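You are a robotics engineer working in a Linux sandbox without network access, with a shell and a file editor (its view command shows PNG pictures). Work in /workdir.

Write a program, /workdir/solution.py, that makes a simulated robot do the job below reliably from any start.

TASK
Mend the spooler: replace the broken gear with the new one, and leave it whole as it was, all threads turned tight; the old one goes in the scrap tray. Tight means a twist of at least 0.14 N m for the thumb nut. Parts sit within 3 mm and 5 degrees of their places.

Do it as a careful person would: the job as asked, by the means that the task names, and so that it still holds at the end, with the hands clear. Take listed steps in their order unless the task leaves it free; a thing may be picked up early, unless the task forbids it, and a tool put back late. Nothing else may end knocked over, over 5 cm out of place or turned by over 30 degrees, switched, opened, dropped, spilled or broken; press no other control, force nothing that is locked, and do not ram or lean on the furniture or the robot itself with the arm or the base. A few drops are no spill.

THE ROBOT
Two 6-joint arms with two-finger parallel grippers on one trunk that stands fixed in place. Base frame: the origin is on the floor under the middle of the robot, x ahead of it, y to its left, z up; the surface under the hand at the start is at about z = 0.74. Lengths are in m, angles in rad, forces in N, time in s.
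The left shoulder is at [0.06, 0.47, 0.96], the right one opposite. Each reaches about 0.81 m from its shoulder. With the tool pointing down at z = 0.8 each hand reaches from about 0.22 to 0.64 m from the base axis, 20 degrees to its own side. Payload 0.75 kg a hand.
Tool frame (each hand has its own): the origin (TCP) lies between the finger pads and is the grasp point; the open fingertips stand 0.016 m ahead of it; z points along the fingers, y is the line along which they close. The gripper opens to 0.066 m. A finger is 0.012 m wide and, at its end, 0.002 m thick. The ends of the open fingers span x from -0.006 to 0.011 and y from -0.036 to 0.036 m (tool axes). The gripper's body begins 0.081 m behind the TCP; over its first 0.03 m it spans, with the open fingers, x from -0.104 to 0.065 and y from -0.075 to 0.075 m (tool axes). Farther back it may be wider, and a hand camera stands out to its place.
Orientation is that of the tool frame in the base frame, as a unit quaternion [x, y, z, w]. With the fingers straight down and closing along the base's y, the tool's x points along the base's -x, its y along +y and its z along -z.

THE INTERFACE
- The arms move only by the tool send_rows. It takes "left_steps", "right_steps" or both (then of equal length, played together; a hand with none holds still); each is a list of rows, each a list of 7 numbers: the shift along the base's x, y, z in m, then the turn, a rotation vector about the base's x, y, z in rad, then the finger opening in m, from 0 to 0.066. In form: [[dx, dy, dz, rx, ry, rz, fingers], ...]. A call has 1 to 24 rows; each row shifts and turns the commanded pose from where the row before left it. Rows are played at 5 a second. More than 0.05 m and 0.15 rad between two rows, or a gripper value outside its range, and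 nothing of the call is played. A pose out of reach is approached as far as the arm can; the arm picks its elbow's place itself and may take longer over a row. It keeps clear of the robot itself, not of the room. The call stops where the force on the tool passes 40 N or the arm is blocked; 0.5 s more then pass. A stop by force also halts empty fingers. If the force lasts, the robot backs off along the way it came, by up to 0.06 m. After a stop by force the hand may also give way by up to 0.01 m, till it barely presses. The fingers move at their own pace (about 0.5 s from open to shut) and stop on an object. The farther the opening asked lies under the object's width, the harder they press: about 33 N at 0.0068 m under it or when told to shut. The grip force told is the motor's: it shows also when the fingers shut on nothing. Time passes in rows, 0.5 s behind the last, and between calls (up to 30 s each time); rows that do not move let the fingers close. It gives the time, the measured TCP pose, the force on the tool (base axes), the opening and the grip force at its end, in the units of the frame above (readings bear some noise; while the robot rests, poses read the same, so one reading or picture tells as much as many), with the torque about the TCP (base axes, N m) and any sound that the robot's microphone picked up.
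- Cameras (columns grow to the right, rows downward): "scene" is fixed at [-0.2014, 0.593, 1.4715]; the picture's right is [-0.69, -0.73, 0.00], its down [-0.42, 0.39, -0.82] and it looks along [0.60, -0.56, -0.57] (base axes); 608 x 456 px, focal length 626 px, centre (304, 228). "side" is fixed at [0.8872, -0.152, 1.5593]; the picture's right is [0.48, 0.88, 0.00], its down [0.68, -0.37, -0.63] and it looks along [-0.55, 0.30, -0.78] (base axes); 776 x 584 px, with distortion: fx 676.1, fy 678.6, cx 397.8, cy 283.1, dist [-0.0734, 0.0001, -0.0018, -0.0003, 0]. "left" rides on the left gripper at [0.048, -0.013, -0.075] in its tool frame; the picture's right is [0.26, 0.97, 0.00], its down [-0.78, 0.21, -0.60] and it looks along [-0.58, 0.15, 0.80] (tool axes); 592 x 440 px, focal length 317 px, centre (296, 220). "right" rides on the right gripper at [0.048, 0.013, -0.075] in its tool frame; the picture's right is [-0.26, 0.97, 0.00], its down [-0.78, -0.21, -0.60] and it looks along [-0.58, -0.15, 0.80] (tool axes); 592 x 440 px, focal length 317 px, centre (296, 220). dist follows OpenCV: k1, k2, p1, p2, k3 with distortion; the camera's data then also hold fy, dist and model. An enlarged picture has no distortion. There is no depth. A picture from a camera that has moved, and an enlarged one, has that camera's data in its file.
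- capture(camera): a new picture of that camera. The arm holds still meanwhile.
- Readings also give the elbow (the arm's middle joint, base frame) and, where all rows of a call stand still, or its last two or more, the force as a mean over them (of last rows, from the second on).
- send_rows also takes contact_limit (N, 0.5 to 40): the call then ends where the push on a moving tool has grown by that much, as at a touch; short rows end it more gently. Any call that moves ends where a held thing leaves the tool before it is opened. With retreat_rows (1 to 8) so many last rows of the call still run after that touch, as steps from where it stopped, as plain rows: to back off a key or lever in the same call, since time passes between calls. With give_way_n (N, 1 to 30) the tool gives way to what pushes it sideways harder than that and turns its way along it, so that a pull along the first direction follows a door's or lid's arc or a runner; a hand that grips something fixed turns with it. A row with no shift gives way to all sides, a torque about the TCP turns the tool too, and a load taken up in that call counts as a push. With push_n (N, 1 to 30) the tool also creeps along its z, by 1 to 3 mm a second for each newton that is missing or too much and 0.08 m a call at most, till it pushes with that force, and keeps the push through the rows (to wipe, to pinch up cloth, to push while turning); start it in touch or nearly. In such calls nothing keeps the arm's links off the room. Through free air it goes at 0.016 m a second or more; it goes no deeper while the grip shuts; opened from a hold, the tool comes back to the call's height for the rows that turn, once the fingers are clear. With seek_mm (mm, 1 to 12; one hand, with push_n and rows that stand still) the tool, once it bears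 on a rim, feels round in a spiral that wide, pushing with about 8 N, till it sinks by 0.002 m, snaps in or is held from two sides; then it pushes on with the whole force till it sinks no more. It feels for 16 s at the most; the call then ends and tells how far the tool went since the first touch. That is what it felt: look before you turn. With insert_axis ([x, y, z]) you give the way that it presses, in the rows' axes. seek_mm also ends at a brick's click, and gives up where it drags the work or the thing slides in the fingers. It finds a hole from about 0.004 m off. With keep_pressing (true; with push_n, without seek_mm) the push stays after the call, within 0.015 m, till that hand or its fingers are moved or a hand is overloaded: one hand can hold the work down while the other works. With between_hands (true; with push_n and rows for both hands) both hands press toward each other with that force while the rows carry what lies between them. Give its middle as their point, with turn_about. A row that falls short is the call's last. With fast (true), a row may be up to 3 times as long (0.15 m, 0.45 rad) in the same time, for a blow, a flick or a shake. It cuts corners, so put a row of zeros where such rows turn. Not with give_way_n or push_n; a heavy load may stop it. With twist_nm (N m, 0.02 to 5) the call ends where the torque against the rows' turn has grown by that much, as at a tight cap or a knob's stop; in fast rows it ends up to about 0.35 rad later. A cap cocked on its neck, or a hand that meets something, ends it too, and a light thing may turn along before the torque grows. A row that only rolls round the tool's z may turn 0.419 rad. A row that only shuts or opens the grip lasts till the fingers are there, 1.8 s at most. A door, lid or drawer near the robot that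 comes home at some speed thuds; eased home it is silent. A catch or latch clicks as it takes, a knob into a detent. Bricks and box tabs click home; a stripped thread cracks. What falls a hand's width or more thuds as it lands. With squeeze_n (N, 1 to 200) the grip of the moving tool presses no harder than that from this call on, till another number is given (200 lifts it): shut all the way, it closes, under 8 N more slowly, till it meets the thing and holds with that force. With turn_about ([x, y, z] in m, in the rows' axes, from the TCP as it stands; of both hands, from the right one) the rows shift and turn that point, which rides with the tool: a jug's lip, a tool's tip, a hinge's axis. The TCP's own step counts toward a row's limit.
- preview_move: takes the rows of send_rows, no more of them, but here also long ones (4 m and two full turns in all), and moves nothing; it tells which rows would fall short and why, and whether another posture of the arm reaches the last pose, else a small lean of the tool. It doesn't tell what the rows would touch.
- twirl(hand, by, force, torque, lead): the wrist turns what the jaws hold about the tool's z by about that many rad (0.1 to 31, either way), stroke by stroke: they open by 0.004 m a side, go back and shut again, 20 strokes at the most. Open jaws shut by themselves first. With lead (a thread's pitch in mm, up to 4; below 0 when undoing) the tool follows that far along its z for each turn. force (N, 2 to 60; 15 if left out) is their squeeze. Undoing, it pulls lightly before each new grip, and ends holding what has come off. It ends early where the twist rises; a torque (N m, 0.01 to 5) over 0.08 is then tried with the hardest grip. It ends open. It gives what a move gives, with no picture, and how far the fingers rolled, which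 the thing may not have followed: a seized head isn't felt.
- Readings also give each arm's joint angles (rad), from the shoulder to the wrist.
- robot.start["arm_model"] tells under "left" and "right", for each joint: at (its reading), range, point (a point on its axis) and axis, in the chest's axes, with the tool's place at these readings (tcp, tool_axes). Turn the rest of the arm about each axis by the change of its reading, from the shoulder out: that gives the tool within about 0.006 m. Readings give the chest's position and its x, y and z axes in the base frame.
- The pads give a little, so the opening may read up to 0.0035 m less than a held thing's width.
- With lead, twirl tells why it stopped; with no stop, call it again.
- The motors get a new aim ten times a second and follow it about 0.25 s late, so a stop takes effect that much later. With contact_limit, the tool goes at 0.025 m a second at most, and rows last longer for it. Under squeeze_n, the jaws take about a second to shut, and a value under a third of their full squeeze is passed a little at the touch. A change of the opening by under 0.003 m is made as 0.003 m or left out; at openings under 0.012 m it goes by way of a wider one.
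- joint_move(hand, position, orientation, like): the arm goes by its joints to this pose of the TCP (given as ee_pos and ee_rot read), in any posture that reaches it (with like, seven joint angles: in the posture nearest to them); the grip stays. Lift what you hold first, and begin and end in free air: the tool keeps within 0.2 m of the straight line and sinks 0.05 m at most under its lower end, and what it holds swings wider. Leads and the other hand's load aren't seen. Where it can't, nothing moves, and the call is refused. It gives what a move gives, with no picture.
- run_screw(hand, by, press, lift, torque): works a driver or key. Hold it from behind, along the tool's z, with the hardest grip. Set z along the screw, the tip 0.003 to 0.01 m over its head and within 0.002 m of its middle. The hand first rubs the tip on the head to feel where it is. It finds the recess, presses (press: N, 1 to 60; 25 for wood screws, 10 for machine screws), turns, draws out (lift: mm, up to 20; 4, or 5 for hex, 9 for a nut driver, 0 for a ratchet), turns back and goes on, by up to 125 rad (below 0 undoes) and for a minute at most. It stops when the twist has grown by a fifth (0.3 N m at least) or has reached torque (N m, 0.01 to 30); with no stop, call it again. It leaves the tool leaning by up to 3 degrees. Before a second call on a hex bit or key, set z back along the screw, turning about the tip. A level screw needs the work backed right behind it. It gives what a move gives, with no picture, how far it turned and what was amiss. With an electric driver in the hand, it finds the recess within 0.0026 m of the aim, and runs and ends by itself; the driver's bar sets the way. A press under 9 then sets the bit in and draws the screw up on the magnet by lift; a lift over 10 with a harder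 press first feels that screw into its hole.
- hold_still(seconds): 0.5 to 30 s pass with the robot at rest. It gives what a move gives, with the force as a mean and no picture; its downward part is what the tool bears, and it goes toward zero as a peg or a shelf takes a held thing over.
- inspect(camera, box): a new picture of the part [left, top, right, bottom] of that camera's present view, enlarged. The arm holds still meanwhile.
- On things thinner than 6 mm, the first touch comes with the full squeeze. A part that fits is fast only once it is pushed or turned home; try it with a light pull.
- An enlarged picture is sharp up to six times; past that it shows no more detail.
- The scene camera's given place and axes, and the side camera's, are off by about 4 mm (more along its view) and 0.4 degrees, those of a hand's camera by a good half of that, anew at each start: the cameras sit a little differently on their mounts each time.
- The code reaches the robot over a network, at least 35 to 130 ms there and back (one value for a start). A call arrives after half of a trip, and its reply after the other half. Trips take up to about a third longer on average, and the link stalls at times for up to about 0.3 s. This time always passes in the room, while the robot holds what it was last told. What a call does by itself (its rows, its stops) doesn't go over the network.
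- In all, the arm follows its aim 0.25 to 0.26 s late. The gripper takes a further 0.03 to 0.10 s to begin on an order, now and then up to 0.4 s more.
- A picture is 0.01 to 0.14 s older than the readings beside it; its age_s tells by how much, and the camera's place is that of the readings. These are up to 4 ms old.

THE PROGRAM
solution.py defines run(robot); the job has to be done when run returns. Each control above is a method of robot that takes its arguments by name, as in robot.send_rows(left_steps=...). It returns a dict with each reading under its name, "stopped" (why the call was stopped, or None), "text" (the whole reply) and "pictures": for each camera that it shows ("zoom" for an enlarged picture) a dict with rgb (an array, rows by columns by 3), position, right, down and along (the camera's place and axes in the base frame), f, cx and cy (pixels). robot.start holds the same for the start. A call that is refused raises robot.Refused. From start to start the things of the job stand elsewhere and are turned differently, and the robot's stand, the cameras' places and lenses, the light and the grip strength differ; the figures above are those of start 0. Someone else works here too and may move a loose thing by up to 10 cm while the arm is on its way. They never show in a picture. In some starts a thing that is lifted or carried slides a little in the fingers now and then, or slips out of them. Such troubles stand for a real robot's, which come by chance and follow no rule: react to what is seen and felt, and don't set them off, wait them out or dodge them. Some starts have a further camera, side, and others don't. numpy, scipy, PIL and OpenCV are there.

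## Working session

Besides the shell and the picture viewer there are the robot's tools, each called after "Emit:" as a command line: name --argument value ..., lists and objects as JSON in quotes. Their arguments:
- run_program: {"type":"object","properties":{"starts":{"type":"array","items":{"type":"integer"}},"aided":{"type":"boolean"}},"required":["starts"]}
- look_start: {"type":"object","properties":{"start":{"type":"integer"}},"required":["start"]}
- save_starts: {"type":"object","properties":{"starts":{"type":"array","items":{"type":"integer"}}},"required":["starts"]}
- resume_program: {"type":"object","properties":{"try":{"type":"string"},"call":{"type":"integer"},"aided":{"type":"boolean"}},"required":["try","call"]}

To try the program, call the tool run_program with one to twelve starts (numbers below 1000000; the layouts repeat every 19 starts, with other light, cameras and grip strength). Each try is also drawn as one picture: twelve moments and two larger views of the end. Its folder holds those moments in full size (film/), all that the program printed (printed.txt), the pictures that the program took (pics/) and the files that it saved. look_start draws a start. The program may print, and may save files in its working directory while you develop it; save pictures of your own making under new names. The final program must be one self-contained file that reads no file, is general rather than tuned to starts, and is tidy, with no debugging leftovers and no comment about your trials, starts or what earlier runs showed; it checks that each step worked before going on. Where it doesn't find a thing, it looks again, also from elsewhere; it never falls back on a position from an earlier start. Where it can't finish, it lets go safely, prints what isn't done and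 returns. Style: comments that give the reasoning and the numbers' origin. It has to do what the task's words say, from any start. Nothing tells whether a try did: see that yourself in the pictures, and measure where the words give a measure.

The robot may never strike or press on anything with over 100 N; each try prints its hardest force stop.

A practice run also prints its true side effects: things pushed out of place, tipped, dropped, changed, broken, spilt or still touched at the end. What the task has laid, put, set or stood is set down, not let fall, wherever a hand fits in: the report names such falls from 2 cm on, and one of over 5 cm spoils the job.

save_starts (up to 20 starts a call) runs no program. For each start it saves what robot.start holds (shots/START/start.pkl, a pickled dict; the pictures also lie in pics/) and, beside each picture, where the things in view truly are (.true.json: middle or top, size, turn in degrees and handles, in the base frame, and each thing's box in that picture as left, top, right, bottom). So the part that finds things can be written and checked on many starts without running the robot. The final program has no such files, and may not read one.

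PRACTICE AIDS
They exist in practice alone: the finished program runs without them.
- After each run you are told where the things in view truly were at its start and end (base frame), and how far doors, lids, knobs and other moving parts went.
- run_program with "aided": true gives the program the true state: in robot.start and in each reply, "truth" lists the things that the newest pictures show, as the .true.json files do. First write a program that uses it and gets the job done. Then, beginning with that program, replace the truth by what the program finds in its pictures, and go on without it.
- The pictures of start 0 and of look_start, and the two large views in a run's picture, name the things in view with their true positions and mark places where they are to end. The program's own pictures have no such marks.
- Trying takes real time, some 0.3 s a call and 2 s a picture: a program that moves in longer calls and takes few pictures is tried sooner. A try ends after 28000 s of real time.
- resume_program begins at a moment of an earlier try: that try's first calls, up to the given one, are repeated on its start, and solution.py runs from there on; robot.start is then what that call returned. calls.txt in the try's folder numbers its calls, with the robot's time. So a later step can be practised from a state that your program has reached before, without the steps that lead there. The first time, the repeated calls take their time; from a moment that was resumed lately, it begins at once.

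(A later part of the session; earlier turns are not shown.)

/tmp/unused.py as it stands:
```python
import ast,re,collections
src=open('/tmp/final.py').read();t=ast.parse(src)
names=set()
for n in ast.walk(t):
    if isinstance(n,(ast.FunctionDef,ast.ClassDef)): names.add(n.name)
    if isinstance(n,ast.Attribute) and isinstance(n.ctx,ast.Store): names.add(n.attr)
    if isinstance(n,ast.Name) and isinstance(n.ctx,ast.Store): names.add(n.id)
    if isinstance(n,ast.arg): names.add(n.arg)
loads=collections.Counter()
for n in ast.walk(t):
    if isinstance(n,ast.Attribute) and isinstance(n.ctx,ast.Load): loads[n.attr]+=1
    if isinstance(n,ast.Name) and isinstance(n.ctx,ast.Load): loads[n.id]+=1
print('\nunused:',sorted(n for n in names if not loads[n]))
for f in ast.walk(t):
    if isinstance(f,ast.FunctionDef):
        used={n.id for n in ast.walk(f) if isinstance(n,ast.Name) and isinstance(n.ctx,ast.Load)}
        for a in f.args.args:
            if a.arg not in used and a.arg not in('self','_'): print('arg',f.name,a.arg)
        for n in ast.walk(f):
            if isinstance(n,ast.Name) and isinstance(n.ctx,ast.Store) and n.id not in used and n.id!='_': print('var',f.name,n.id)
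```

```bash
cd /workdir && cat src/b_mesh.py; sed -n '1,/^class Guess/p' src/c_vision.py; cat dev/final.sh; ls /tmp/unused.py
```

```text
# ---------------------------------------------------------------- shapes of the things

# Typical RGB of each surface where it faces up. Only the direction of the contrast between two
# surfaces is used, so the light and the colour cast matter little.
PAINTS = {"table": (118, 135, 158), "teal": (35, 80, 102), "cream": (200, 185, 160),
          "white": (200, 195, 195), "red": (150, 32, 36), "wood": (195, 155, 110),
          "brass": (140, 95, 20), "orange": (185, 80, 35), "grey": (62, 60, 62),
          "steel": (120, 120, 125), "glass": (110, 138, 135), "black": (18, 18, 18),
          "paper": (190, 180, 175)}
PAINT_INDEX = {name: i for i, name in enumerate(PAINTS)}
PAINT_RGB = np.array(list(PAINTS.values()), float)


class Mesh:
    """Flat four-sided faces, and the edges between them."""

    def __init__(self, quads, paint, edges, sides):
        self.quads, self.paint, self.edges, self.sides = quads, paint, edges, sides
        self.normals = unit(np.cross(quads[:, 2] - quads[:, 0], quads[:, 3] - quads[:, 1]))
        bend = (self.normals[sides[:, 0]] * self.normals[sides[:, 1]]).sum(1)
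        self.sharp = bend < np.cos(32 * DEG)
        self.opaque = paint[0] != PAINT_INDEX["glass"]
        self.low, self.high = quads.min((0, 1)), quads.max((0, 1))

    def __add__(self, other):
        return Mesh(np.r_[self.quads, other.quads], np.r_[self.paint, other.paint],
                    np.r_[self.edges, other.edges], np.r_[self.sides, other.sides + len(self.quads)])

    def moved(self, T):
        other = copy.copy(self)
        other.quads, other.edges = apply(T, self.quads), apply(T, self.edges)
        other.normals = self.normals @ T[:3, :3].T
        other.fronts = (other.normals * other.quads[:, 0]).sum(1) < 0    # facing the origin
        return other

    def dots(self, spacing):
        """Points spread over the faces, for judging distances."""
        longest = norm(self.quads - np.roll(self.quads, 1, axis=1)).max(1)
        steps, found = np.ceil(longest / spacing).astype(int), []
        for count in np.unique(steps):
            u, v = np.mgrid[0:1:(count + 1) * 1j, 0:1:(count + 1) * 1j].reshape(2, -1)
            blend = np.c_[(1 - u) * (1 - v), u * (1 - v), u * v, (1 - u) * v]
            found.append((blend @ self.quads[steps == count]).reshape(-1, 3))
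        found = np.concatenate(found)
        return found[np.unique(np.rint(found / spacing), axis=0, return_index=True)[1]]


def joined(meshes):
    return sum(meshes[1:], meshes[0])


def loft(rings, paint):
    """A skin over rings of points (mm). The rings run anticlockwise, and follow each other
    outward along the underside, up the flank and inward along the top."""
    a = np.array(rings, float) * MM
    b = np.roll(a, -1, axis=1)
    face = np.arange((len(a) - 1) * a.shape[1]).reshape(len(a) - 1, -1)
    quads = np.stack([a[:-1], b[:-1], b[1:], a[1:]], 2).reshape(-1, 4, 3)
    edges = np.r_[np.stack([a[1:-1], b[1:-1]], 2).reshape(-1, 2, 3),
                  np.stack([a[:-1], a[1:]], 2).reshape(-1, 2, 3)]
    sides = np.r_[np.stack([face[:-1], face[1:]], 2).reshape(-1, 2),
                  np.stack([np.roll(face, 1, axis=1), face], 2).reshape(-1, 2)]
    return Mesh(quads, np.full(len(quads), PAINT_INDEX[paint]), edges, sides)


def ring(radius, z, y=0.0, angles=np.arange(40) * 9 * DEG):
    return np.c_[radius * np.cos(angles), y + radius * np.sin(angles), np.full(len(angles), z)]


def lathe(profile, paint, y=0.0):
    """A turned body from its (radius, height) profile."""
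    return loft([ring(r, z, y) for r, z in profile], paint)


def rounded(x, y0, y1, corner, z):
    """A rectangle from -x to x and y0 to y1 with round corners."""
    arc = np.linspace(0, 90 * DEG, 7 if corner else 1)
    centres = [(x - corner, y1 - corner), (corner - x, y1 - corner),
               (corner - x, y0 + corner), (x - corner, y0 + corner)]
    return np.concatenate([ring(corner, z, cy, arc + k * 90 * DEG) + (cx, 0, 0)
                           for k, (cx, cy) in enumerate(centres)])


def capped(rings, paint):
    """A solid from its rings, closed at both ends."""
    ends = [np.broadcast_to(np.mean(r, 0), np.shape(r)) for r in (rings[0], rings[-1])]
    return loft([ends[0], *rings, ends[1]], paint)


def block(x, y0, y1, z0, z1, paint, corner=0.0):
    return capped([rounded(x, y0, y1, corner, z) for z in (z0, z1)], paint)


def gear(teeth, under, top, paint, tip=2.05):
    """A module 2 gear, 12 mm thick, with a tooth on its x axis. under and top are the turned
    profiles of its two faces; tip is how far the teeth pass the pitch circle."""
    half = np.array([-2.1, -1.53, -0.66, 0.66, 1.53, 2.1])
    radii = teeth + np.minimum([-2.45, 0, 2.05, 2.05, 0, -2.45], np.reshape(tip, (-1, 1)))
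    radii = np.broadcast_to(radii, (teeth, 6))
    angles = (np.arange(teeth)[:, None] * 2 * np.pi / teeth + half / radii).ravel()
    profile = [*under, (radii.ravel(), 0), (radii.ravel(), 12), *top]
    return loft([ring(r, z, angles=angles) for r, z in profile], paint)


def stroke(points, z, width=1.3):
    """A pen line through (x, y) points."""
    points = np.array(points, float)
    ends = unit(np.diff(points, axis=0))
    along = unit(np.r_[ends[:1], ends[1:] + ends[:-1], ends[-1:]])
    side = np.c_[along[:, 1], -along[:, 0]] * width / 2
    middle = np.r_[points, points[::-1]]
    outline = middle + np.r_[side, -side[::-1]]
    return loft([np.c_[p, np.full(len(p), h)] for p, h in
                 ((outline, z), (outline, z + 0.02), (middle, z + 0.02))], "white")


# ---------------------------------------------------------------- fitting a shape to a picture

# Brightness and two opponent colours; colour counts more, since shadows change brightness alone.
OPPONENT = np.array([[0.25, 0.35, 0.15], [1.0, -1.0, 0.0], [0.0, -1.0, 1.0]]).T
# The clear cover may be darker or lighter than what is behind it, but it is always greener, by
# about 6 grey levels. These RGB weights give zero for white and for the table, lit or shaded.
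GREENNESS = 3 * np.linalg.solve(OPPONENT, (-0.575, 1, -0.425))


class View:
    """One picture. Poses in it are given in the camera's axes (right, down, along)."""

    def __init__(self, picture, enlarged=1.0):
        self.rgb = picture["rgb"]
        self.blur = np.sqrt(enlarged)    # an edge's doubt in pixels, against a plain picture's
        self.f = picture["f"]
        self.centre = np.array([picture["cx"], picture["cy"]]) - 0.5
        self.size = np.array(self.rgb.shape[1::-1])
        axes = np.array([picture["right"], picture["down"], picture["along"]]).T
        self.camera = pose(Rotation.from_matrix(axes).as_matrix(), picture["position"])
        self.tones = self.rgb.astype(np.float32) @ OPPONENT.astype(np.float32)

    def project(self, points):
        return points[..., :2] / np.maximum(points[..., 2:], 1e-3) * self.f + self.centre

    def rays(self, pixels):
        flat = (np.asarray(pixels, float) - self.centre) / self.f
        return np.concatenate([flat, np.ones_like(flat[..., :1])], -1)

    def holds(self, pixels, margin=0):
        return ((pixels > margin) & (pixels < self.size - 1 - margin)).all(-1)


def sample(image, pixels):
    pixels = pixels.astype(np.float32)
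    return cv2.remap(image, pixels[..., 0], pixels[..., 1], cv2.INTER_LINEAR,
                     borderMode=cv2.BORDER_REPLICATE)


def cast(view, meshes, pixels, up):
    """Depth, expected RGB and mesh number of the nearest face at each pixel; behind all lies
    the table."""
    count, p = len(pixels), pixels.astype(np.float32)
    depth, owner = np.full(count, np.inf), np.full(count, -1)
    colour = np.tile(PAINT_RGB[PAINT_INDEX["table"]], (count, 1))
    for number in sorted(range(len(meshes) if count else 0), key=lambda k: not meshes[k].opaque):
        mesh = meshes[number]
        faces = np.flatnonzero(mesh.fronts & (mesh.quads[..., 2].min(1) > 2 * MM))
        corners = view.project(mesh.quads[faces]).astype(np.float32)
        low, high = corners.min(1), corners.max(1)
        near = ((high >= p.min(0)) & (low <= p.max(0))).all(1)
        if not near.any():
            continue
        faces, corners, low, high = faces[near], corners[near], low[near], high[near]
        some = np.flatnonzero(((p >= low.min(0)) & (p <= high.max(0))).all(1))
        x, y = p[some, :1], p[some, 1:]
        i, j = np.nonzero((x >= low[:, 0]) & (x <= high[:, 0]) & (y >= low[:, 1]) & (y <= high[:, 1]))
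        i = some[i]
        a = corners[j] - p[i, None]
        b = np.roll(a, -1, axis=1)
        inside = (a[..., 0] * b[..., 1] - a[..., 1] * b[..., 0] <= 1e-3).all(1)
        i, j = i[inside], faces[j[inside]]
        reach = ((mesh.normals[j] * mesh.quads[j, 0]).sum(1)
                 / np.minimum((mesh.normals[j] * view.rays(pixels[i])).sum(1), -1e-9))
        order = np.argsort(-reach)
        order = order[reach[order] < depth[i[order]]]
        i, j = i[order], j[order]
        if mesh.opaque:    # upright faces get about half the light of level ones; white stays bright
            shade = np.where(mesh.paint[j] == PAINT_INDEX["white"], 0.06, 0.38)
            light = 1 - shade * (1 - np.clip(mesh.normals[j] @ up, -0.5, 1))
            depth[i], owner[i] = reach[order], number
            colour[i] = PAINT_RGB[mesh.paint[j]] * light[:, None]
        else:              # the cover lets through about half of the light, and adds some green
            colour[i] = 0.45 * colour[i] + (38, 54, 52)
    return depth, colour, owner


class Outline:
    """Points on the edges of a mesh that show in a view, each with the edge's direction and the
    contrast expected across it. around lists the other meshes in view; up is the world's up."""

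    def __init__(self, view, mesh, T, around, up):
        self.view, self.glass = view, not mesh.opaque
        body = mesh.moved(T)
        front = body.fronts[body.sides]
        drawn = (front[:, 0] != front[:, 1]) | (front[:, 0] & body.sharp)
        edge = np.flatnonzero(drawn & (body.edges[..., 2].min(1) > 10 * MM))
        ends = view.project(body.edges[edge])
        near = ((ends.max(1) > 0) & (ends.min(1) < view.size)).all(1)
        edge, length = edge[near], norm(ends[near, 1] - ends[near, 0])
        run = np.r_[0, np.cumsum(length)]
        marks = np.arange(0.5, run[-1], max(2.0 * view.blur, run[-1] / 1200))
        k = np.searchsorted(run, marks) - 1
        self.edge, self.part = edge[k], (marks - run[k]) / length[k]
        self.along = mesh.edges[self.edge, 1] - mesh.edges[self.edge, 0]
        self.points = mesh.edges[self.edge, 0] + self.part[:, None] * self.along
        self.contrast = np.zeros_like(self.points)
        self.keep(view.holds(self.placed(T)[1], 3))

        seen, pixels, across = self.placed(T)
        both = np.r_[pixels + 0.6 * across, pixels - 0.6 * across]
        depth, colour, owner = cast(view, [body, *around], both, up)
        step = np.subtract(*(colour @ OPPONENT).reshape(2, -1, 3))
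        if self.glass:
            step = np.outer(step @ GREENNESS, unit(GREENNESS))
        self.contrast = unit(step) * (norm(GREENNESS) if self.glass else 1)
        nearer = depth.reshape(2, -1) < seen[:, 2] - 1.0 * MM - 2 * seen[:, 2] / view.f
        free = ~nearer.all(0) & ~(nearer & (owner.reshape(2, -1) > 0)).any(0)
        self.keep(free & (norm(step) > 14))

    def keep(self, which):
        for name in ("edge", "part", "along", "points", "contrast"):
            setattr(self, name, getattr(self, name)[which])

    def placed(self, T):
        """The points in the camera's axes, their pixels and the edge normals in the picture."""
        seen = apply(T, self.points)
        pixels = self.view.project(seen)
        tangent = unit(self.view.project(seen + 1e-3 * self.along @ T[:3, :3].T) - pixels)
        return seen, pixels, np.c_[-tangent[:, 1], tangent[:, 0]]

    def search(self, T, reach):
        """Look across each edge for the three best steps of the expected contrast."""
        _, self.pixels, self.across = self.placed(T)
        offsets = np.arange(-reach - 2, reach + 2.1, 0.5)
        tangent = np.c_[self.across[:, 1], -self.across[:, 0]]
        lines = self.pixels[:, None] + offsets[:, None] * self.across[:, None]
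        tones = sum(sample(self.view.tones, lines + s * tangent[:, None]) for s in (-1, 0, 1)) / 3
        tones = cv2.GaussianBlur(tones, (7, 1), 1.4)
        step = tones[:, 4:] - tones[:, :-4]
        score = (step * self.contrast[:, None]).sum(2)
        if self.glass:    # where it mirrors the ceiling it is bright instead of green
            score = np.maximum(score, 0.4 * step[..., 0] * np.sign(self.contrast @ GREENNESS)[:, None])
        else:
            score -= 0.4 * np.sqrt(np.maximum((step ** 2).sum(2) - score ** 2, 0))
        left, mid, right = score[:, :-2], score[:, 1:-1], score[:, 2:]
        peaks = np.where((mid > left) & (mid >= right) & (mid > 4), mid, 0)
        best = np.argsort(-peaks, axis=1)[:, :3]
        left, mid, right, peaks = (np.take_along_axis(v, best, 1) for v in (left, mid, right, peaks))
        fine = 0.25 * (right - left) / np.maximum(2 * mid - left - right, 1e-6)
        self.found = offsets[3:-3][best] + np.clip(fine, -0.25, 0.25)
        self.strength = peaks ** 2 / (peaks ** 2 + 9.0 ** 2) * peaks / np.maximum(peaks[:, :1], 1e-6)

    def misses(self, T, spread):
        """For each point: pixels to the edge found, its weight, and how a nudge of T moves it."""
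        seen = apply(T, self.points)
        moved = ((self.view.project(seen) - self.pixels) * self.across).sum(1)
        miss = self.found - moved[:, None]
        weight = self.strength / (1 + (miss / spread) ** 2) ** 2
        total = weight.sum(1)
        flat = (self.across * seen[:, :2]).sum(1) / seen[:, 2]
        pull = np.c_[self.across, -flat] * self.view.f / seen[:, 2:]
        return ((weight * miss).sum(1) / np.maximum(total, 1e-9), np.minimum(total, 1),
                np.c_[pull, np.cross(seen - T[:3, 3], pull)])

    def best_shift(self, T, reach, blur):
        """The shift in pixels that lays most of the outline on edges, and how well it then fits."""
        _, pixels, across = self.placed(T)
        tones = cv2.GaussianBlur(self.view.tones, (0, 0), blur)
        slopes = np.dstack([cv2.Sobel(tones, -1, 1, 0), cv2.Sobel(tones, -1, 0, 1)]) * blur / 4
        slopes = np.pad(slopes, ((reach, reach), (reach, reach), (0, 0)))
        wanted = np.c_[self.contrast * across[:, :1], self.contrast * across[:, 1:]]
        stride, votes = max(1, int(blur)), 0
        chosen = np.flatnonzero(self.view.holds(pixels))[::max(1, len(pixels) // 300)]
        for (x, y), w in zip(np.rint(pixels[chosen]).astype(int), wanted[chosen].astype(np.float32)):
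            patch = slopes[y:y + 2 * reach + 1:stride, x:x + 2 * reach + 1:stride]
            votes = votes + np.clip(patch @ w / 25, -0.3, 1)
        if not len(chosen):
            return np.zeros(2), 0.0
        row, column = np.unravel_index(np.argmax(votes), votes.shape)
        return np.array([column, row]) * stride - reach, votes.max() / len(chosen)


class Guess:
#!/bin/bash
cd /workdir; cat src/*.py > solution.py; python3 -c "import ast;ast.parse(open('solution.py').read())"; wc -l solution.py
/tmp/unused.py
```

```bash
cd /workdir && cat dev/final.sh && dev/final.sh; wc -l solution.py; awk 'length>120' solution.py | head; python3 -m pyflakes solution.py; cp solution.py /tmp/final.py; python3 /tmp/unused.py
```

```text
#!/bin/bash
cd /workdir; cat src/*.py > solution.py; python3 -c "import ast;ast.parse(open('solution.py').read())"; wc -l solution.py
2126 solution.py
2126 solution.py
unused: ['_', '__add__']
python3.13: No module named pyflakes
```

Emit:
run_program --starts '[118,119,120,121,122,123,124,125,126,127,128,129]'

```text
start 118: the program ran to its end; ended at 1214 s after 997 calls; force stops 0; side effects: none; picture: runs/067_start118/film.png
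truly, at the start (base frame, m): crank gear middle [0.42, 0.022, 0.773], turned -90.0 degrees; spindle gear middle [0.42, -0.074, 0.773], turned -90.0 degrees; new gear middle [0.415, -0.209, 0.746], turned -175.0 degrees; gear cover middle [0.42, -0.018, 0.773], turned -90.0 degrees; thumb nut middle [0.42, -0.036, 0.782], turned -90.0 degrees; spooler crank middle [0.42, 0.045, 0.805], turned -90.0 degrees; winding cone middle [0.42, -0.074, 0.826], turned -90.0 degrees; broken gear middle [0.42, -0.036, 0.762], turned -82.0 degrees; scrap tray top [0.462, 0.225, 0.744], turned -114.0 degrees; scrap tray middle [0.462, 0.225, 0.755], turned -114.0 degrees; leaflet middle [0.652, -0.013, 0.873], turned -89.0 degrees
truly, at the end (base frame, m): crank gear middle [0.42, 0.022, 0.773], turned -88.0 degrees; spindle gear middle [0.42, -0.074, 0.773], turned -92.0 degrees; new gear middle [0.42, -0.036, 0.762], turned -149.0 degrees; gear cover middle [0.42, -0.018, 0.773], turned -90.0 degrees; thumb nut middle [0.42, -0.036, 0.782], turned -69.0 degrees; spooler crank middle [0.42, 0.045, 0.805], turned -90.0 degrees; winding cone middle [0.42, -0.074, 0.826], turned -90.0 degrees; broken gear middle [0.462, 0.225, 0.75], turned 149.0 degrees; scrap tray top [0.461, 0.225, 0.744], turned -114.0 degrees; scrap tray middle [0.461, 0.225, 0.755], turned -114.0 degrees
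Trying again: the thumb nut is not where it was
The thumb nut is tight: it took a twist of 0.27 N m.
The spooler is mended.

start 119: the program ran to its end; ended at 1071 s after 1011 calls; force stops 0; side effects: none; picture: runs/067_start119/film.png
truly, at the start (base frame, m): crank gear middle [0.42, 0.072, 0.773], turned -90.0 degrees; spindle gear middle [0.42, -0.024, 0.773], turned -90.0 degrees; new gear middle [0.347, -0.024, 0.746], turned -100.0 degrees; gear cover middle [0.42, 0.032, 0.773], turned -90.0 degrees; thumb nut middle [0.42, 0.014, 0.782], turned -90.0 degrees; spooler crank middle [0.42, 0.095, 0.805], turned -90.0 degrees; winding cone middle [0.42, -0.024, 0.826], turned -90.0 degrees; broken gear middle [0.42, 0.014, 0.762], turned -82.0 degrees; scrap tray top [0.339, 0.252, 0.744], turned -91.0 degrees; scrap tray middle [0.339, 0.252, 0.755], turned -91.0 degrees; leaflet middle [0.608, 0.134, 0.873], turned -91.0 degrees
truly, at the end (base frame, m): crank gear middle [0.42, 0.072, 0.773], turned -90.0 degrees; spindle gear middle [0.42, -0.024, 0.773], turned -88.0 degrees; new gear middle [0.42, 0.014, 0.762], turned -180.0 degrees; gear cover middle [0.42, 0.032, 0.773], turned -90.0 degrees; thumb nut middle [0.42, 0.014, 0.782], turned -158.0 degrees; spooler crank middle [0.42, 0.095, 0.805], turned -90.0 degrees; winding cone middle [0.42, -0.024, 0.826], turned -90.0 degrees; broken gear middle [0.34, 0.251, 0.75], turned 7.0 degrees; scrap tray top [0.339, 0.252, 0.744], turned -91.0 degrees; scrap tray middle [0.339, 0.252, 0.755], turned -91.0 degrees
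Trying again: the fingers did not come to rest at the cover
Trying again: the thumb nut slipped out
Trying again: the left arm stopped: stopped in row 1 (left hand): the held thing left the tool; the commanded pose is now the measured one
The thumb nut is tight: it took a twist of 0.26 N m.
The spooler is mended.

start 120: the program ran to its end; ended at 1127 s after 971 calls; force stops 0; side effects: none; picture: runs/067_start120/film.png
truly, at the start (base frame, m): crank gear middle [0.37, 0.122, 0.773], turned -90.0 degrees; spindle gear middle [0.37, 0.026, 0.773], turned -90.0 degrees; new gear middle [0.277, -0.091, 0.746], turned 0.0 degrees; gear cover middle [0.37, 0.082, 0.773], turned -90.0 degrees; thumb nut middle [0.37, 0.064, 0.782], turned -90.0 degrees; spooler crank middle [0.37, 0.145, 0.805], turned -90.0 degrees; winding cone middle [0.37, 0.026, 0.826], turned -90.0 degrees; broken gear middle [0.37, 0.064, 0.762], turned -82.0 degrees; scrap tray top [0.331, 0.347, 0.744], turned -97.0 degrees; leaflet middle [0.527, 0.128, 0.873], turned -89.0 degrees; scrap tray middle [0.331, 0.347, 0.755], turned -97.0 degrees
truly, at the end (base frame, m): crank gear middle [0.37, 0.122, 0.773], turned -89.0 degrees; spindle gear middle [0.37, 0.026, 0.773], turned -90.0 degrees; new gear middle [0.37, 0.064, 0.762], turned -17.0 degrees; gear cover middle [0.37, 0.082, 0.773], turned -90.0 degrees; thumb nut middle [0.37, 0.064, 0.782], turned -55.0 degrees; spooler crank middle [0.37, 0.145, 0.805], turned -90.0 degrees; winding cone middle [0.37, 0.026, 0.826], turned -90.0 degrees; broken gear middle [0.332, 0.347, 0.75], turned 1.0 degrees; scrap tray top [0.331, 0.347, 0.744], turned -97.0 degrees; scrap tray middle [0.331, 0.347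, 0.755], turned -97.0 degrees
Trying again: the scrap tray is not where it was
Trying again: the cover is not where it was
The thumb nut is tight: it took a twist of 0.30 N m.
The spooler is mended.

start 121: the program ran to its end; ended at 1043 s after 870 calls; force stops 0; side effects: none; picture: runs/067_start121/film.png
truly, at the start (base frame, m): crank gear middle [0.42, 0.072, 0.773], turned -90.0 degrees; spindle gear middle [0.42, -0.024, 0.773], turned -90.0 degrees; new gear middle [0.289, -0.001, 0.746], turned -92.0 degrees; gear cover middle [0.42, 0.032, 0.773], turned -90.0 degrees; thumb nut middle [0.42, 0.014, 0.782], turned -90.0 degrees; spooler crank middle [0.42, 0.095, 0.805], turned -90.0 degrees; winding cone middle [0.42, -0.024, 0.826], turned -90.0 degrees; broken gear middle [0.42, 0.014, 0.762], turned -82.0 degrees; scrap tray top [0.378, 0.29, 0.744], turned -83.0 degrees; leaflet middle [0.588, -0.015, 0.873], turned -90.0 degrees; scrap tray middle [0.378, 0.29, 0.755], turned -83.0 degrees
truly, at the end (base frame, m): crank gear middle [0.42, 0.072, 0.773], turned -90.0 degrees; spindle gear middle [0.42, -0.024, 0.773], turned -89.0 degrees; new gear middle [0.42, 0.014, 0.762], turned -147.0 degrees; gear cover middle [0.42, 0.032, 0.773], turned -90.0 degrees; thumb nut middle [0.42, 0.014, 0.782], turned -131.0 degrees; spooler crank middle [0.42, 0.095, 0.805], turned -90.0 degrees; winding cone middle [0.42, -0.024, 0.826], turned -90.0 degrees; broken gear middle [0.379, 0.289, 0.75], turned -15.0 degrees; scrap tray top [0.378, 0.289, 0.744], turned -83.0 degrees; scrap tray middle [0.378, 0.289, 0.755], turned -83.0 degrees
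The thumb nut is tight: it took a twist of 0.29 N m.
Trying again: the crank is not where it was
The spooler is mended.

start 122: the program ran to its end; ended at 932 s after 850 calls; force stops 0; side effects: none; picture: runs/067_start122/film.png
truly, at the start (base frame, m): crank gear middle [0.37, 0.122, 0.773], turned -90.0 degrees; spindle gear middle [0.37, 0.026, 0.773], turned -90.0 degrees; new gear middle [0.225, 0.051, 0.746], turned -61.0 degrees; gear cover middle [0.37, 0.082, 0.773], turned -90.0 degrees; thumb nut middle [0.37, 0.064, 0.782], turned -90.0 degrees; spooler crank middle [0.37, 0.145, 0.805], turned -90.0 degrees; winding cone middle [0.37, 0.026, 0.826], turned -90.0 degrees; broken gear middle [0.37, 0.064, 0.762], turned -82.0 degrees; scrap tray top [0.244, 0.302, 0.744], turned -66.0 degrees; leaflet middle [0.589, 0.182, 0.873], turned -92.0 degrees; scrap tray middle [0.244, 0.302, 0.755], turned -66.0 degrees
truly, at the end (base frame, m): crank gear middle [0.37, 0.122, 0.773], turned -91.0 degrees; spindle gear middle [0.37, 0.026, 0.773], turned -91.0 degrees; new gear middle [0.37, 0.064, 0.762], turned 33.0 degrees; gear cover middle [0.37, 0.082, 0.773], turned -90.0 degrees; thumb nut middle [0.37, 0.064, 0.782], turned -44.0 degrees; spooler crank middle [0.37, 0.145, 0.805], turned -91.0 degrees; winding cone middle [0.37, 0.026, 0.826], turned -91.0 degrees; broken gear middle [0.245, 0.301, 0.75], turned 33.0 degrees; scrap tray top [0.244, 0.302, 0.744], turned -66.0 degrees; scrap tray middle [0.244, 0.302, 0.755], turned -66.0 degrees
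The thumb nut is tight: it took a twist of 0.27 N m.
The spooler is mended.

start 123: the program ran to its end; ended at 1285 s after 1185 calls; force stops 0; side effects: none; picture: runs/067_start123/film.png
truly, at the start (base frame, m): crank gear middle [0.52, -0.028, 0.773], turned -90.0 degrees; spindle gear middle [0.52, -0.124, 0.773], turned -90.0 degrees; new gear middle [0.44, -0.296, 0.746], turned -16.0 degrees; gear cover middle [0.52, -0.068, 0.773], turned -90.0 degrees; thumb nut middle [0.52, -0.086, 0.782], turned -90.0 degrees; spooler crank middle [0.52, -0.005, 0.805], turned -90.0 degrees; winding cone middle [0.52, -0.124, 0.826], turned -90.0 degrees; broken gear middle [0.52, -0.086, 0.762], turned -82.0 degrees; scrap tray top [0.455, 0.178, 0.744], turned -124.0 degrees; scrap tray middle [0.455, 0.178, 0.755], turned -124.0 degrees; leaflet middle [0.7, -0.052, 0.873], turned -85.0 degrees
truly, at the end (base frame, m): crank gear middle [0.52, -0.028, 0.773], turned -89.0 degrees; spindle gear middle [0.52, -0.124, 0.773], turned -90.0 degrees; new gear middle [0.52, -0.086, 0.762], turned 150.0 degrees; gear cover middle [0.52, -0.068, 0.773], turned -90.0 degrees; thumb nut middle [0.52, -0.086, 0.782], turned -113.0 degrees; spooler crank middle [0.52, -0.005, 0.805], turned -90.0 degrees; winding cone middle [0.52, -0.124, 0.826], turned -90.0 degrees; broken gear middle [0.455, 0.178, 0.75], turned -55.0 degrees; scrap tray top [0.454, 0.178, 0.744], turned -123.0 degrees; scrap tray middle [0.454, 0.178, 0.755], turned -123.0 degrees
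Trying again: the fingers did not come to rest at the thumb nut
Trying again: the fingers did not come to rest at the thumb nut
Trying again: the fingers did not come to rest at the thumb nut
Trying again: the fingers did not come to rest at the thumb nut
Trying again: the new gear is not where it was
Trying again: the fingers did not come to rest at the thumb nut
Trying again: the fingers did not come to rest at the thumb nut
Trying again: the fingers met something on the way to the thumb nut
Trying again: the fingers did not come to rest at the thumb nut
The thumb nut is tight: it took a twist of 0.30 N m.
Trying again: the fingers did not come to rest at the cone
The spooler is mended.

start 124: the program ran to its end; ended at 1027 s after 926 calls; force stops 0; side effects: none; picture: runs/067_start124/film.png
truly, at the start (base frame, m): crank gear middle [0.47, 0.022, 0.773], turned -90.0 degrees; spindle gear middle [0.47, -0.074, 0.773], turned -90.0 degrees; new gear middle [0.359, -0.131, 0.746], turned -136.0 degrees; gear cover middle [0.47, -0.018, 0.773], turned -90.0 degrees; thumb nut middle [0.47, -0.036, 0.782], turned -90.0 degrees; spooler crank middle [0.47, 0.045, 0.805], turned -90.0 degrees; winding cone middle [0.47, -0.074, 0.826], turned -90.0 degrees; broken gear middle [0.47, -0.036, 0.762], turned -82.0 degrees; scrap tray top [0.467, 0.183, 0.744], turned -118.0 degrees; scrap tray middle [0.467, 0.183, 0.755], turned -118.0 degrees; leaflet middle [0.668, -0.026, 0.873], turned -90.0 degrees
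truly, at the end (base frame, m): crank gear middle [0.47, 0.022, 0.773], turned -90.0 degrees; spindle gear middle [0.47, -0.074, 0.773], turned -91.0 degrees; new gear middle [0.47, -0.036, 0.762], turned -131.0 degrees; gear cover middle [0.47, -0.018, 0.773], turned -90.0 degrees; thumb nut middle [0.47, -0.036, 0.782], turned -55.0 degrees; spooler crank middle [0.47, 0.045, 0.805], turned -90.0 degrees; winding cone middle [0.47, -0.074, 0.826], turned -90.0 degrees; broken gear middle [0.463, 0.181, 0.75], turned -60.0 degrees; scrap tray top [0.463, 0.18, 0.744], turned -114.0 degrees; scrap tray middle [0.463, 0.18, 0.755], turned -114.0 degrees
Trying again: the fingers did not come to rest at the cone
The thumb nut is tight: it took a twist of 0.26 N m.
The spooler is mended.

start 125: the program ran to its end; ended at 987 s after 830 calls; force stops 0; side effects: none; picture: runs/067_start125/film.png
truly, at the start (base frame, m): crank gear middle [0.37, 0.122, 0.773], turned -90.0 degrees; spindle gear middle [0.37, 0.026, 0.773], turned -90.0 degrees; new gear middle [0.303, -0.101, 0.746], turned -148.0 degrees; gear cover middle [0.37, 0.082, 0.773], turned -90.0 degrees; thumb nut middle [0.37, 0.064, 0.782], turned -90.0 degrees; spooler crank middle [0.37, 0.145, 0.805], turned -90.0 degrees; winding cone middle [0.37, 0.026, 0.826], turned -90.0 degrees; broken gear middle [0.37, 0.064, 0.762], turned -82.0 degrees; scrap tray top [0.416, 0.377, 0.744], turned -101.0 degrees; leaflet middle [0.576, 0.069, 0.873], turned -96.0 degrees; scrap tray middle [0.416, 0.377, 0.755], turned -101.0 degrees
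truly, at the end (base frame, m): crank gear middle [0.37, 0.122, 0.773], turned -90.0 degrees; spindle gear middle [0.37, 0.026, 0.773], turned -89.0 degrees; new gear middle [0.37, 0.064, 0.762], turned -147.0 degrees; gear cover middle [0.37, 0.082, 0.773], turned -90.0 degrees; thumb nut middle [0.37, 0.064, 0.782], turned -34.0 degrees; spooler crank middle [0.37, 0.145, 0.805], turned -90.0 degrees; winding cone middle [0.37, 0.026, 0.826], turned -90.0 degrees; broken gear middle [0.419, 0.376, 0.75], turned -3.0 degrees; scrap tray top [0.416, 0.377, 0.744], turned -101.0 degrees; scrap tray middle [0.416, 0.377, 0.755], turned -101.0 degrees
The thumb nut is tight: it took a twist of 0.25 N m.
The spooler is mended.

start 126: the program ran to its end; ended at 1133 s after 997 calls; force stops 0; side effects: none; picture: runs/067_start126/film.png
truly, at the start (base frame, m): crank gear middle [0.37, -0.028, 0.773], turned -90.0 degrees; spindle gear middle [0.37, -0.124, 0.773], turned -90.0 degrees; new gear middle [0.22, -0.327, 0.746], turned 75.0 degrees; gear cover middle [0.37, -0.068, 0.773], turned -90.0 degrees; thumb nut middle [0.37, -0.086, 0.782], turned -90.0 degrees; spooler crank middle [0.37, -0.005, 0.805], turned -90.0 degrees; winding cone middle [0.37, -0.124, 0.826], turned -90.0 degrees; broken gear middle [0.37, -0.086, 0.762], turned -82.0 degrees; scrap tray top [0.389, 0.226, 0.744], turned -74.0 degrees; leaflet middle [0.554, -0.12, 0.873], turned -92.0 degrees; scrap tray middle [0.389, 0.226, 0.755], turned -74.0 degrees
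truly, at the end (base frame, m): crank gear middle [0.37, -0.028, 0.773], turned -90.0 degrees; spindle gear middle [0.37, -0.124, 0.773], turned -92.0 degrees; new gear middle [0.37, -0.086, 0.762], turned -17.0 degrees; gear cover middle [0.37, -0.068, 0.773], turned -90.0 degrees; thumb nut middle [0.37, -0.086, 0.782], turned 21.0 degrees; spooler crank middle [0.37, -0.005, 0.805], turned -90.0 degrees; winding cone middle [0.37, -0.124, 0.826], turned -90.0 degrees; broken gear middle [0.391, 0.225, 0.75], turned -171.0 degrees; scrap tray top [0.39, 0.226, 0.744], turned -74.0 degrees; scrap tray middle [0.39, 0.226, 0.755], turned -74.0 degrees
The thumb nut is tight: it took a twist of 0.26 N m.
Trying again: the crank is not where it was
The spooler is mended.

start 127: the program ran to its end; ended at 1038 s after 969 calls; force stops 0; side effects: none; picture: runs/067_start127/film.png
truly, at the start (base frame, m): crank gear middle [0.47, 0.122, 0.773], turned -90.0 degrees; spindle gear middle [0.47, 0.026, 0.773], turned -90.0 degrees; new gear middle [0.552, 0.023, 0.746], turned 58.0 degrees; gear cover middle [0.47, 0.082, 0.773], turned -90.0 degrees; thumb nut middle [0.47, 0.064, 0.782], turned -90.0 degrees; spooler crank middle [0.47, 0.145, 0.805], turned -90.0 degrees; winding cone middle [0.47, 0.026, 0.826], turned -90.0 degrees; broken gear middle [0.47, 0.064, 0.762], turned -82.0 degrees; scrap tray top [0.374, 0.324, 0.744], turned -65.0 degrees; scrap tray middle [0.374, 0.324, 0.755], turned -65.0 degrees; leaflet middle [0.719, 0.024, 0.873], turned -88.0 degrees
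truly, at the end (base frame, m): crank gear middle [0.47, 0.122, 0.773], turned -88.0 degrees; spindle gear middle [0.47, 0.026, 0.773], turned -90.0 degrees; new gear middle [0.47, 0.064, 0.762], turned -16.0 degrees; gear cover middle [0.47, 0.082, 0.773], turned -90.0 degrees; thumb nut middle [0.47, 0.064, 0.782], turned -12.0 degrees; spooler crank middle [0.471, 0.145, 0.805], turned -91.0 degrees; winding cone middle [0.47, 0.026, 0.826], turned -90.0 degrees; broken gear middle [0.376, 0.323, 0.75], turned 3.0 degrees; scrap tray top [0.374, 0.324, 0.744], turned -65.0 degrees; scrap tray middle [0.374, 0.324, 0.755], turned -65.0 degrees
Trying again: the fingers met something on the way to the thumb nut
The thumb nut is tight: it took a twist of 0.27 N m.
The spooler is mended.

start 128: the program ran to its end; ended at 1007 s after 911 calls; force stops 0; side effects: none; picture: runs/067_start128/film.png
truly, at the start (base frame, m): crank gear middle [0.47, 0.122, 0.773], turned -90.0 degrees; spindle gear middle [0.47, 0.026, 0.773], turned -90.0 degrees; new gear middle [0.351, 0.066, 0.746], turned 50.0 degrees; gear cover middle [0.47, 0.082, 0.773], turned -90.0 degrees; thumb nut middle [0.47, 0.064, 0.782], turned -90.0 degrees; spooler crank middle [0.47, 0.145, 0.805], turned -90.0 degrees; winding cone middle [0.47, 0.026, 0.826], turned -90.0 degrees; broken gear middle [0.47, 0.064, 0.762], turned -82.0 degrees; scrap tray top [0.362, 0.265, 0.744], turned -83.0 degrees; scrap tray middle [0.362, 0.265, 0.755], turned -83.0 degrees; leaflet middle [0.657, 0.011, 0.873], turned -91.0 degrees
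truly, at the end (base frame, m): crank gear middle [0.47, 0.122, 0.773], turned -89.0 degrees; spindle gear middle [0.47, 0.026, 0.773], turned -90.0 degrees; new gear middle [0.47, 0.064, 0.762], turned 17.0 degrees; gear cover middle [0.471, 0.082, 0.773], turned -90.0 degrees; thumb nut middle [0.47, 0.064, 0.782], turned -47.0 degrees; spooler crank middle [0.47, 0.145, 0.805], turned -90.0 degrees; winding cone middle [0.47, 0.026, 0.826], turned -89.0 degrees; broken gear middle [0.364, 0.264, 0.75], turned -14.0 degrees; scrap tray top [0.362, 0.265, 0.744], turned -83.0 degrees; scrap tray middle [0.362, 0.265, 0.755], turned -83.0 degrees
The thumb nut is tight: it took a twist of 0.26 N m.
Trying again: the cone is not where it was
The spooler is mended.

start 129: the program ran to its end; ended at 1081 s after 1022 calls; force stops 0; side effects: none; picture: runs/067_start129/film.png
truly, at the start (base frame, m): crank gear middle [0.47, 0.172, 0.773], turned -90.0 degrees; spindle gear middle [0.47, 0.076, 0.773], turned -90.0 degrees; new gear middle [0.304, -0.025, 0.746], turned -24.0 degrees; gear cover middle [0.47, 0.132, 0.773], turned -90.0 degrees; thumb nut middle [0.47, 0.114, 0.782], turned -90.0 degrees; spooler crank middle [0.47, 0.195, 0.805], turned -90.0 degrees; winding cone middle [0.47, 0.076, 0.826], turned -90.0 degrees; broken gear middle [0.47, 0.114, 0.762], turned -82.0 degrees; scrap tray top [0.417, 0.425, 0.744], turned -102.0 degrees; scrap tray middle [0.417, 0.425, 0.755], turned -102.0 degrees; leaflet middle [0.671, 0.249, 0.873], turned -93.0 degrees
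truly, at the end (base frame, m): crank gear middle [0.47, 0.172, 0.773], turned -90.0 degrees; spindle gear middle [0.47, 0.076, 0.773], turned -92.0 degrees; new gear middle [0.47, 0.114, 0.762], turned -81.0 degrees; gear cover middle [0.47, 0.132, 0.773], turned -90.0 degrees; thumb nut middle [0.47, 0.114, 0.782], turned -38.0 degrees; spooler crank middle [0.47, 0.195, 0.805], turned -91.0 degrees; winding cone middle [0.47, 0.076, 0.826], turned -90.0 degrees; broken gear middle [0.418, 0.424, 0.75], turned -169.0 degrees; scrap tray top [0.417, 0.425, 0.744], turned -102.0 degrees; scrap tray middle [0.417, 0.425, 0.755], turned -102.0 degrees
Trying again: the fingers did not come to rest at the thumb nut
The thumb nut is tight: it took a twist of 0.26 N m.
The spooler is mended.
```

View /workdir/runs/067_start119/film.png

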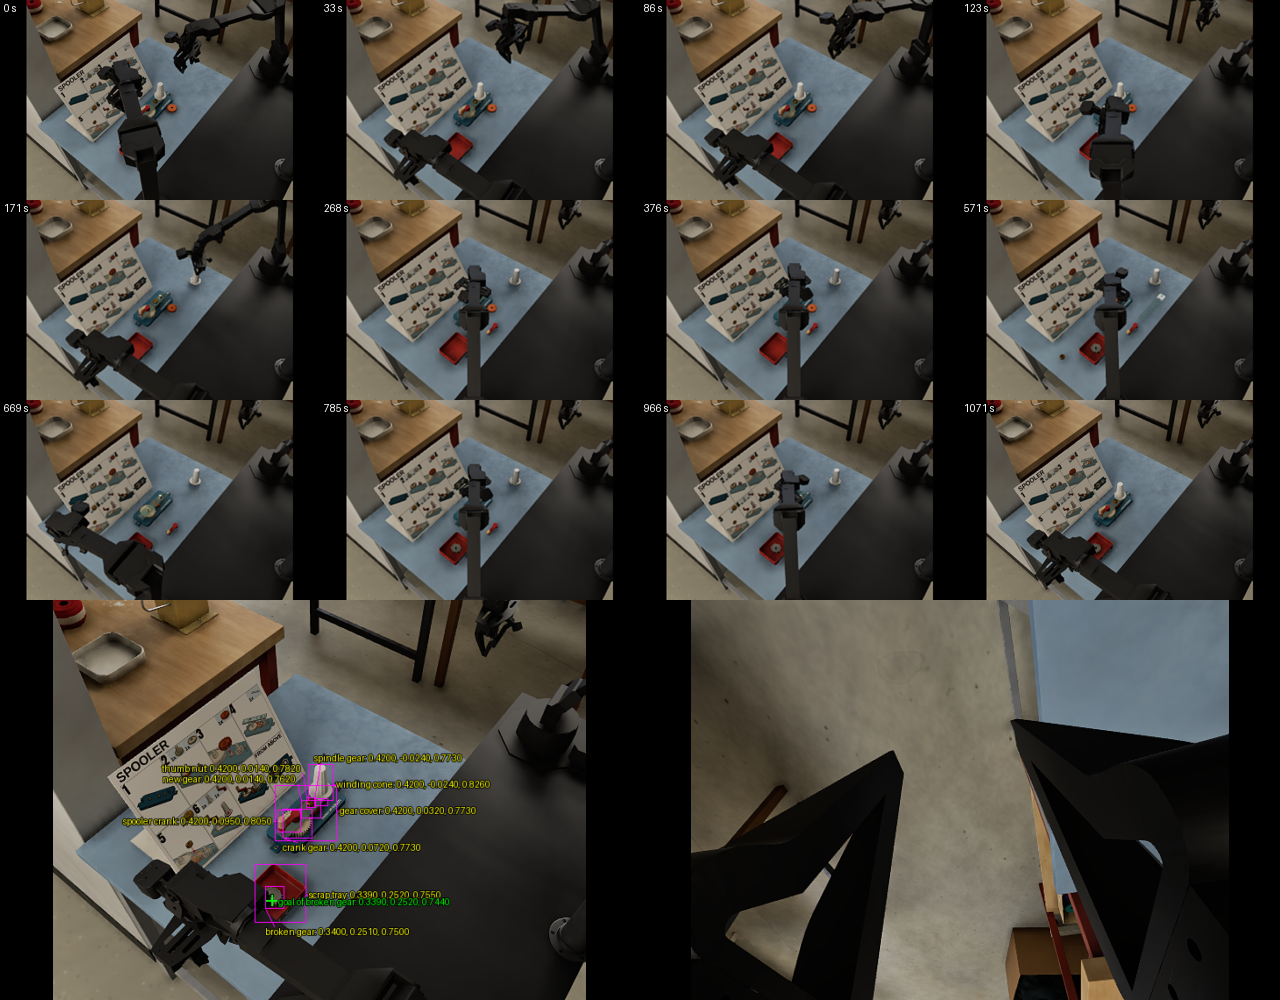

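```bash
cd /workdir; ls runs/067_start119 runs/067_start119/film; cp solution.py old/final_v2.py; grep -n -i "left the tool\|thud\|crack" runs/067_start*/calls.txt | head -20; head -5 runs/067_start119/calls.txt
```

```text
runs/067_start119:
calls.txt
film
film.png
pics
printed.txt
solution.py

runs/067_start119/film:
00_0s.png
01_33s.png
02_86s.png
03_123s.png
04_171s.png
05_268s.png
06_376s.png
07_571s.png
08_669s.png
09_785s.png
10_966s.png
11_1071s.png
1 1.2 s joint_move
2 2.2 s joint_move
3 4.9 s send_rows
4 6.1 s send_rows
5 9.5 s send_rows
```

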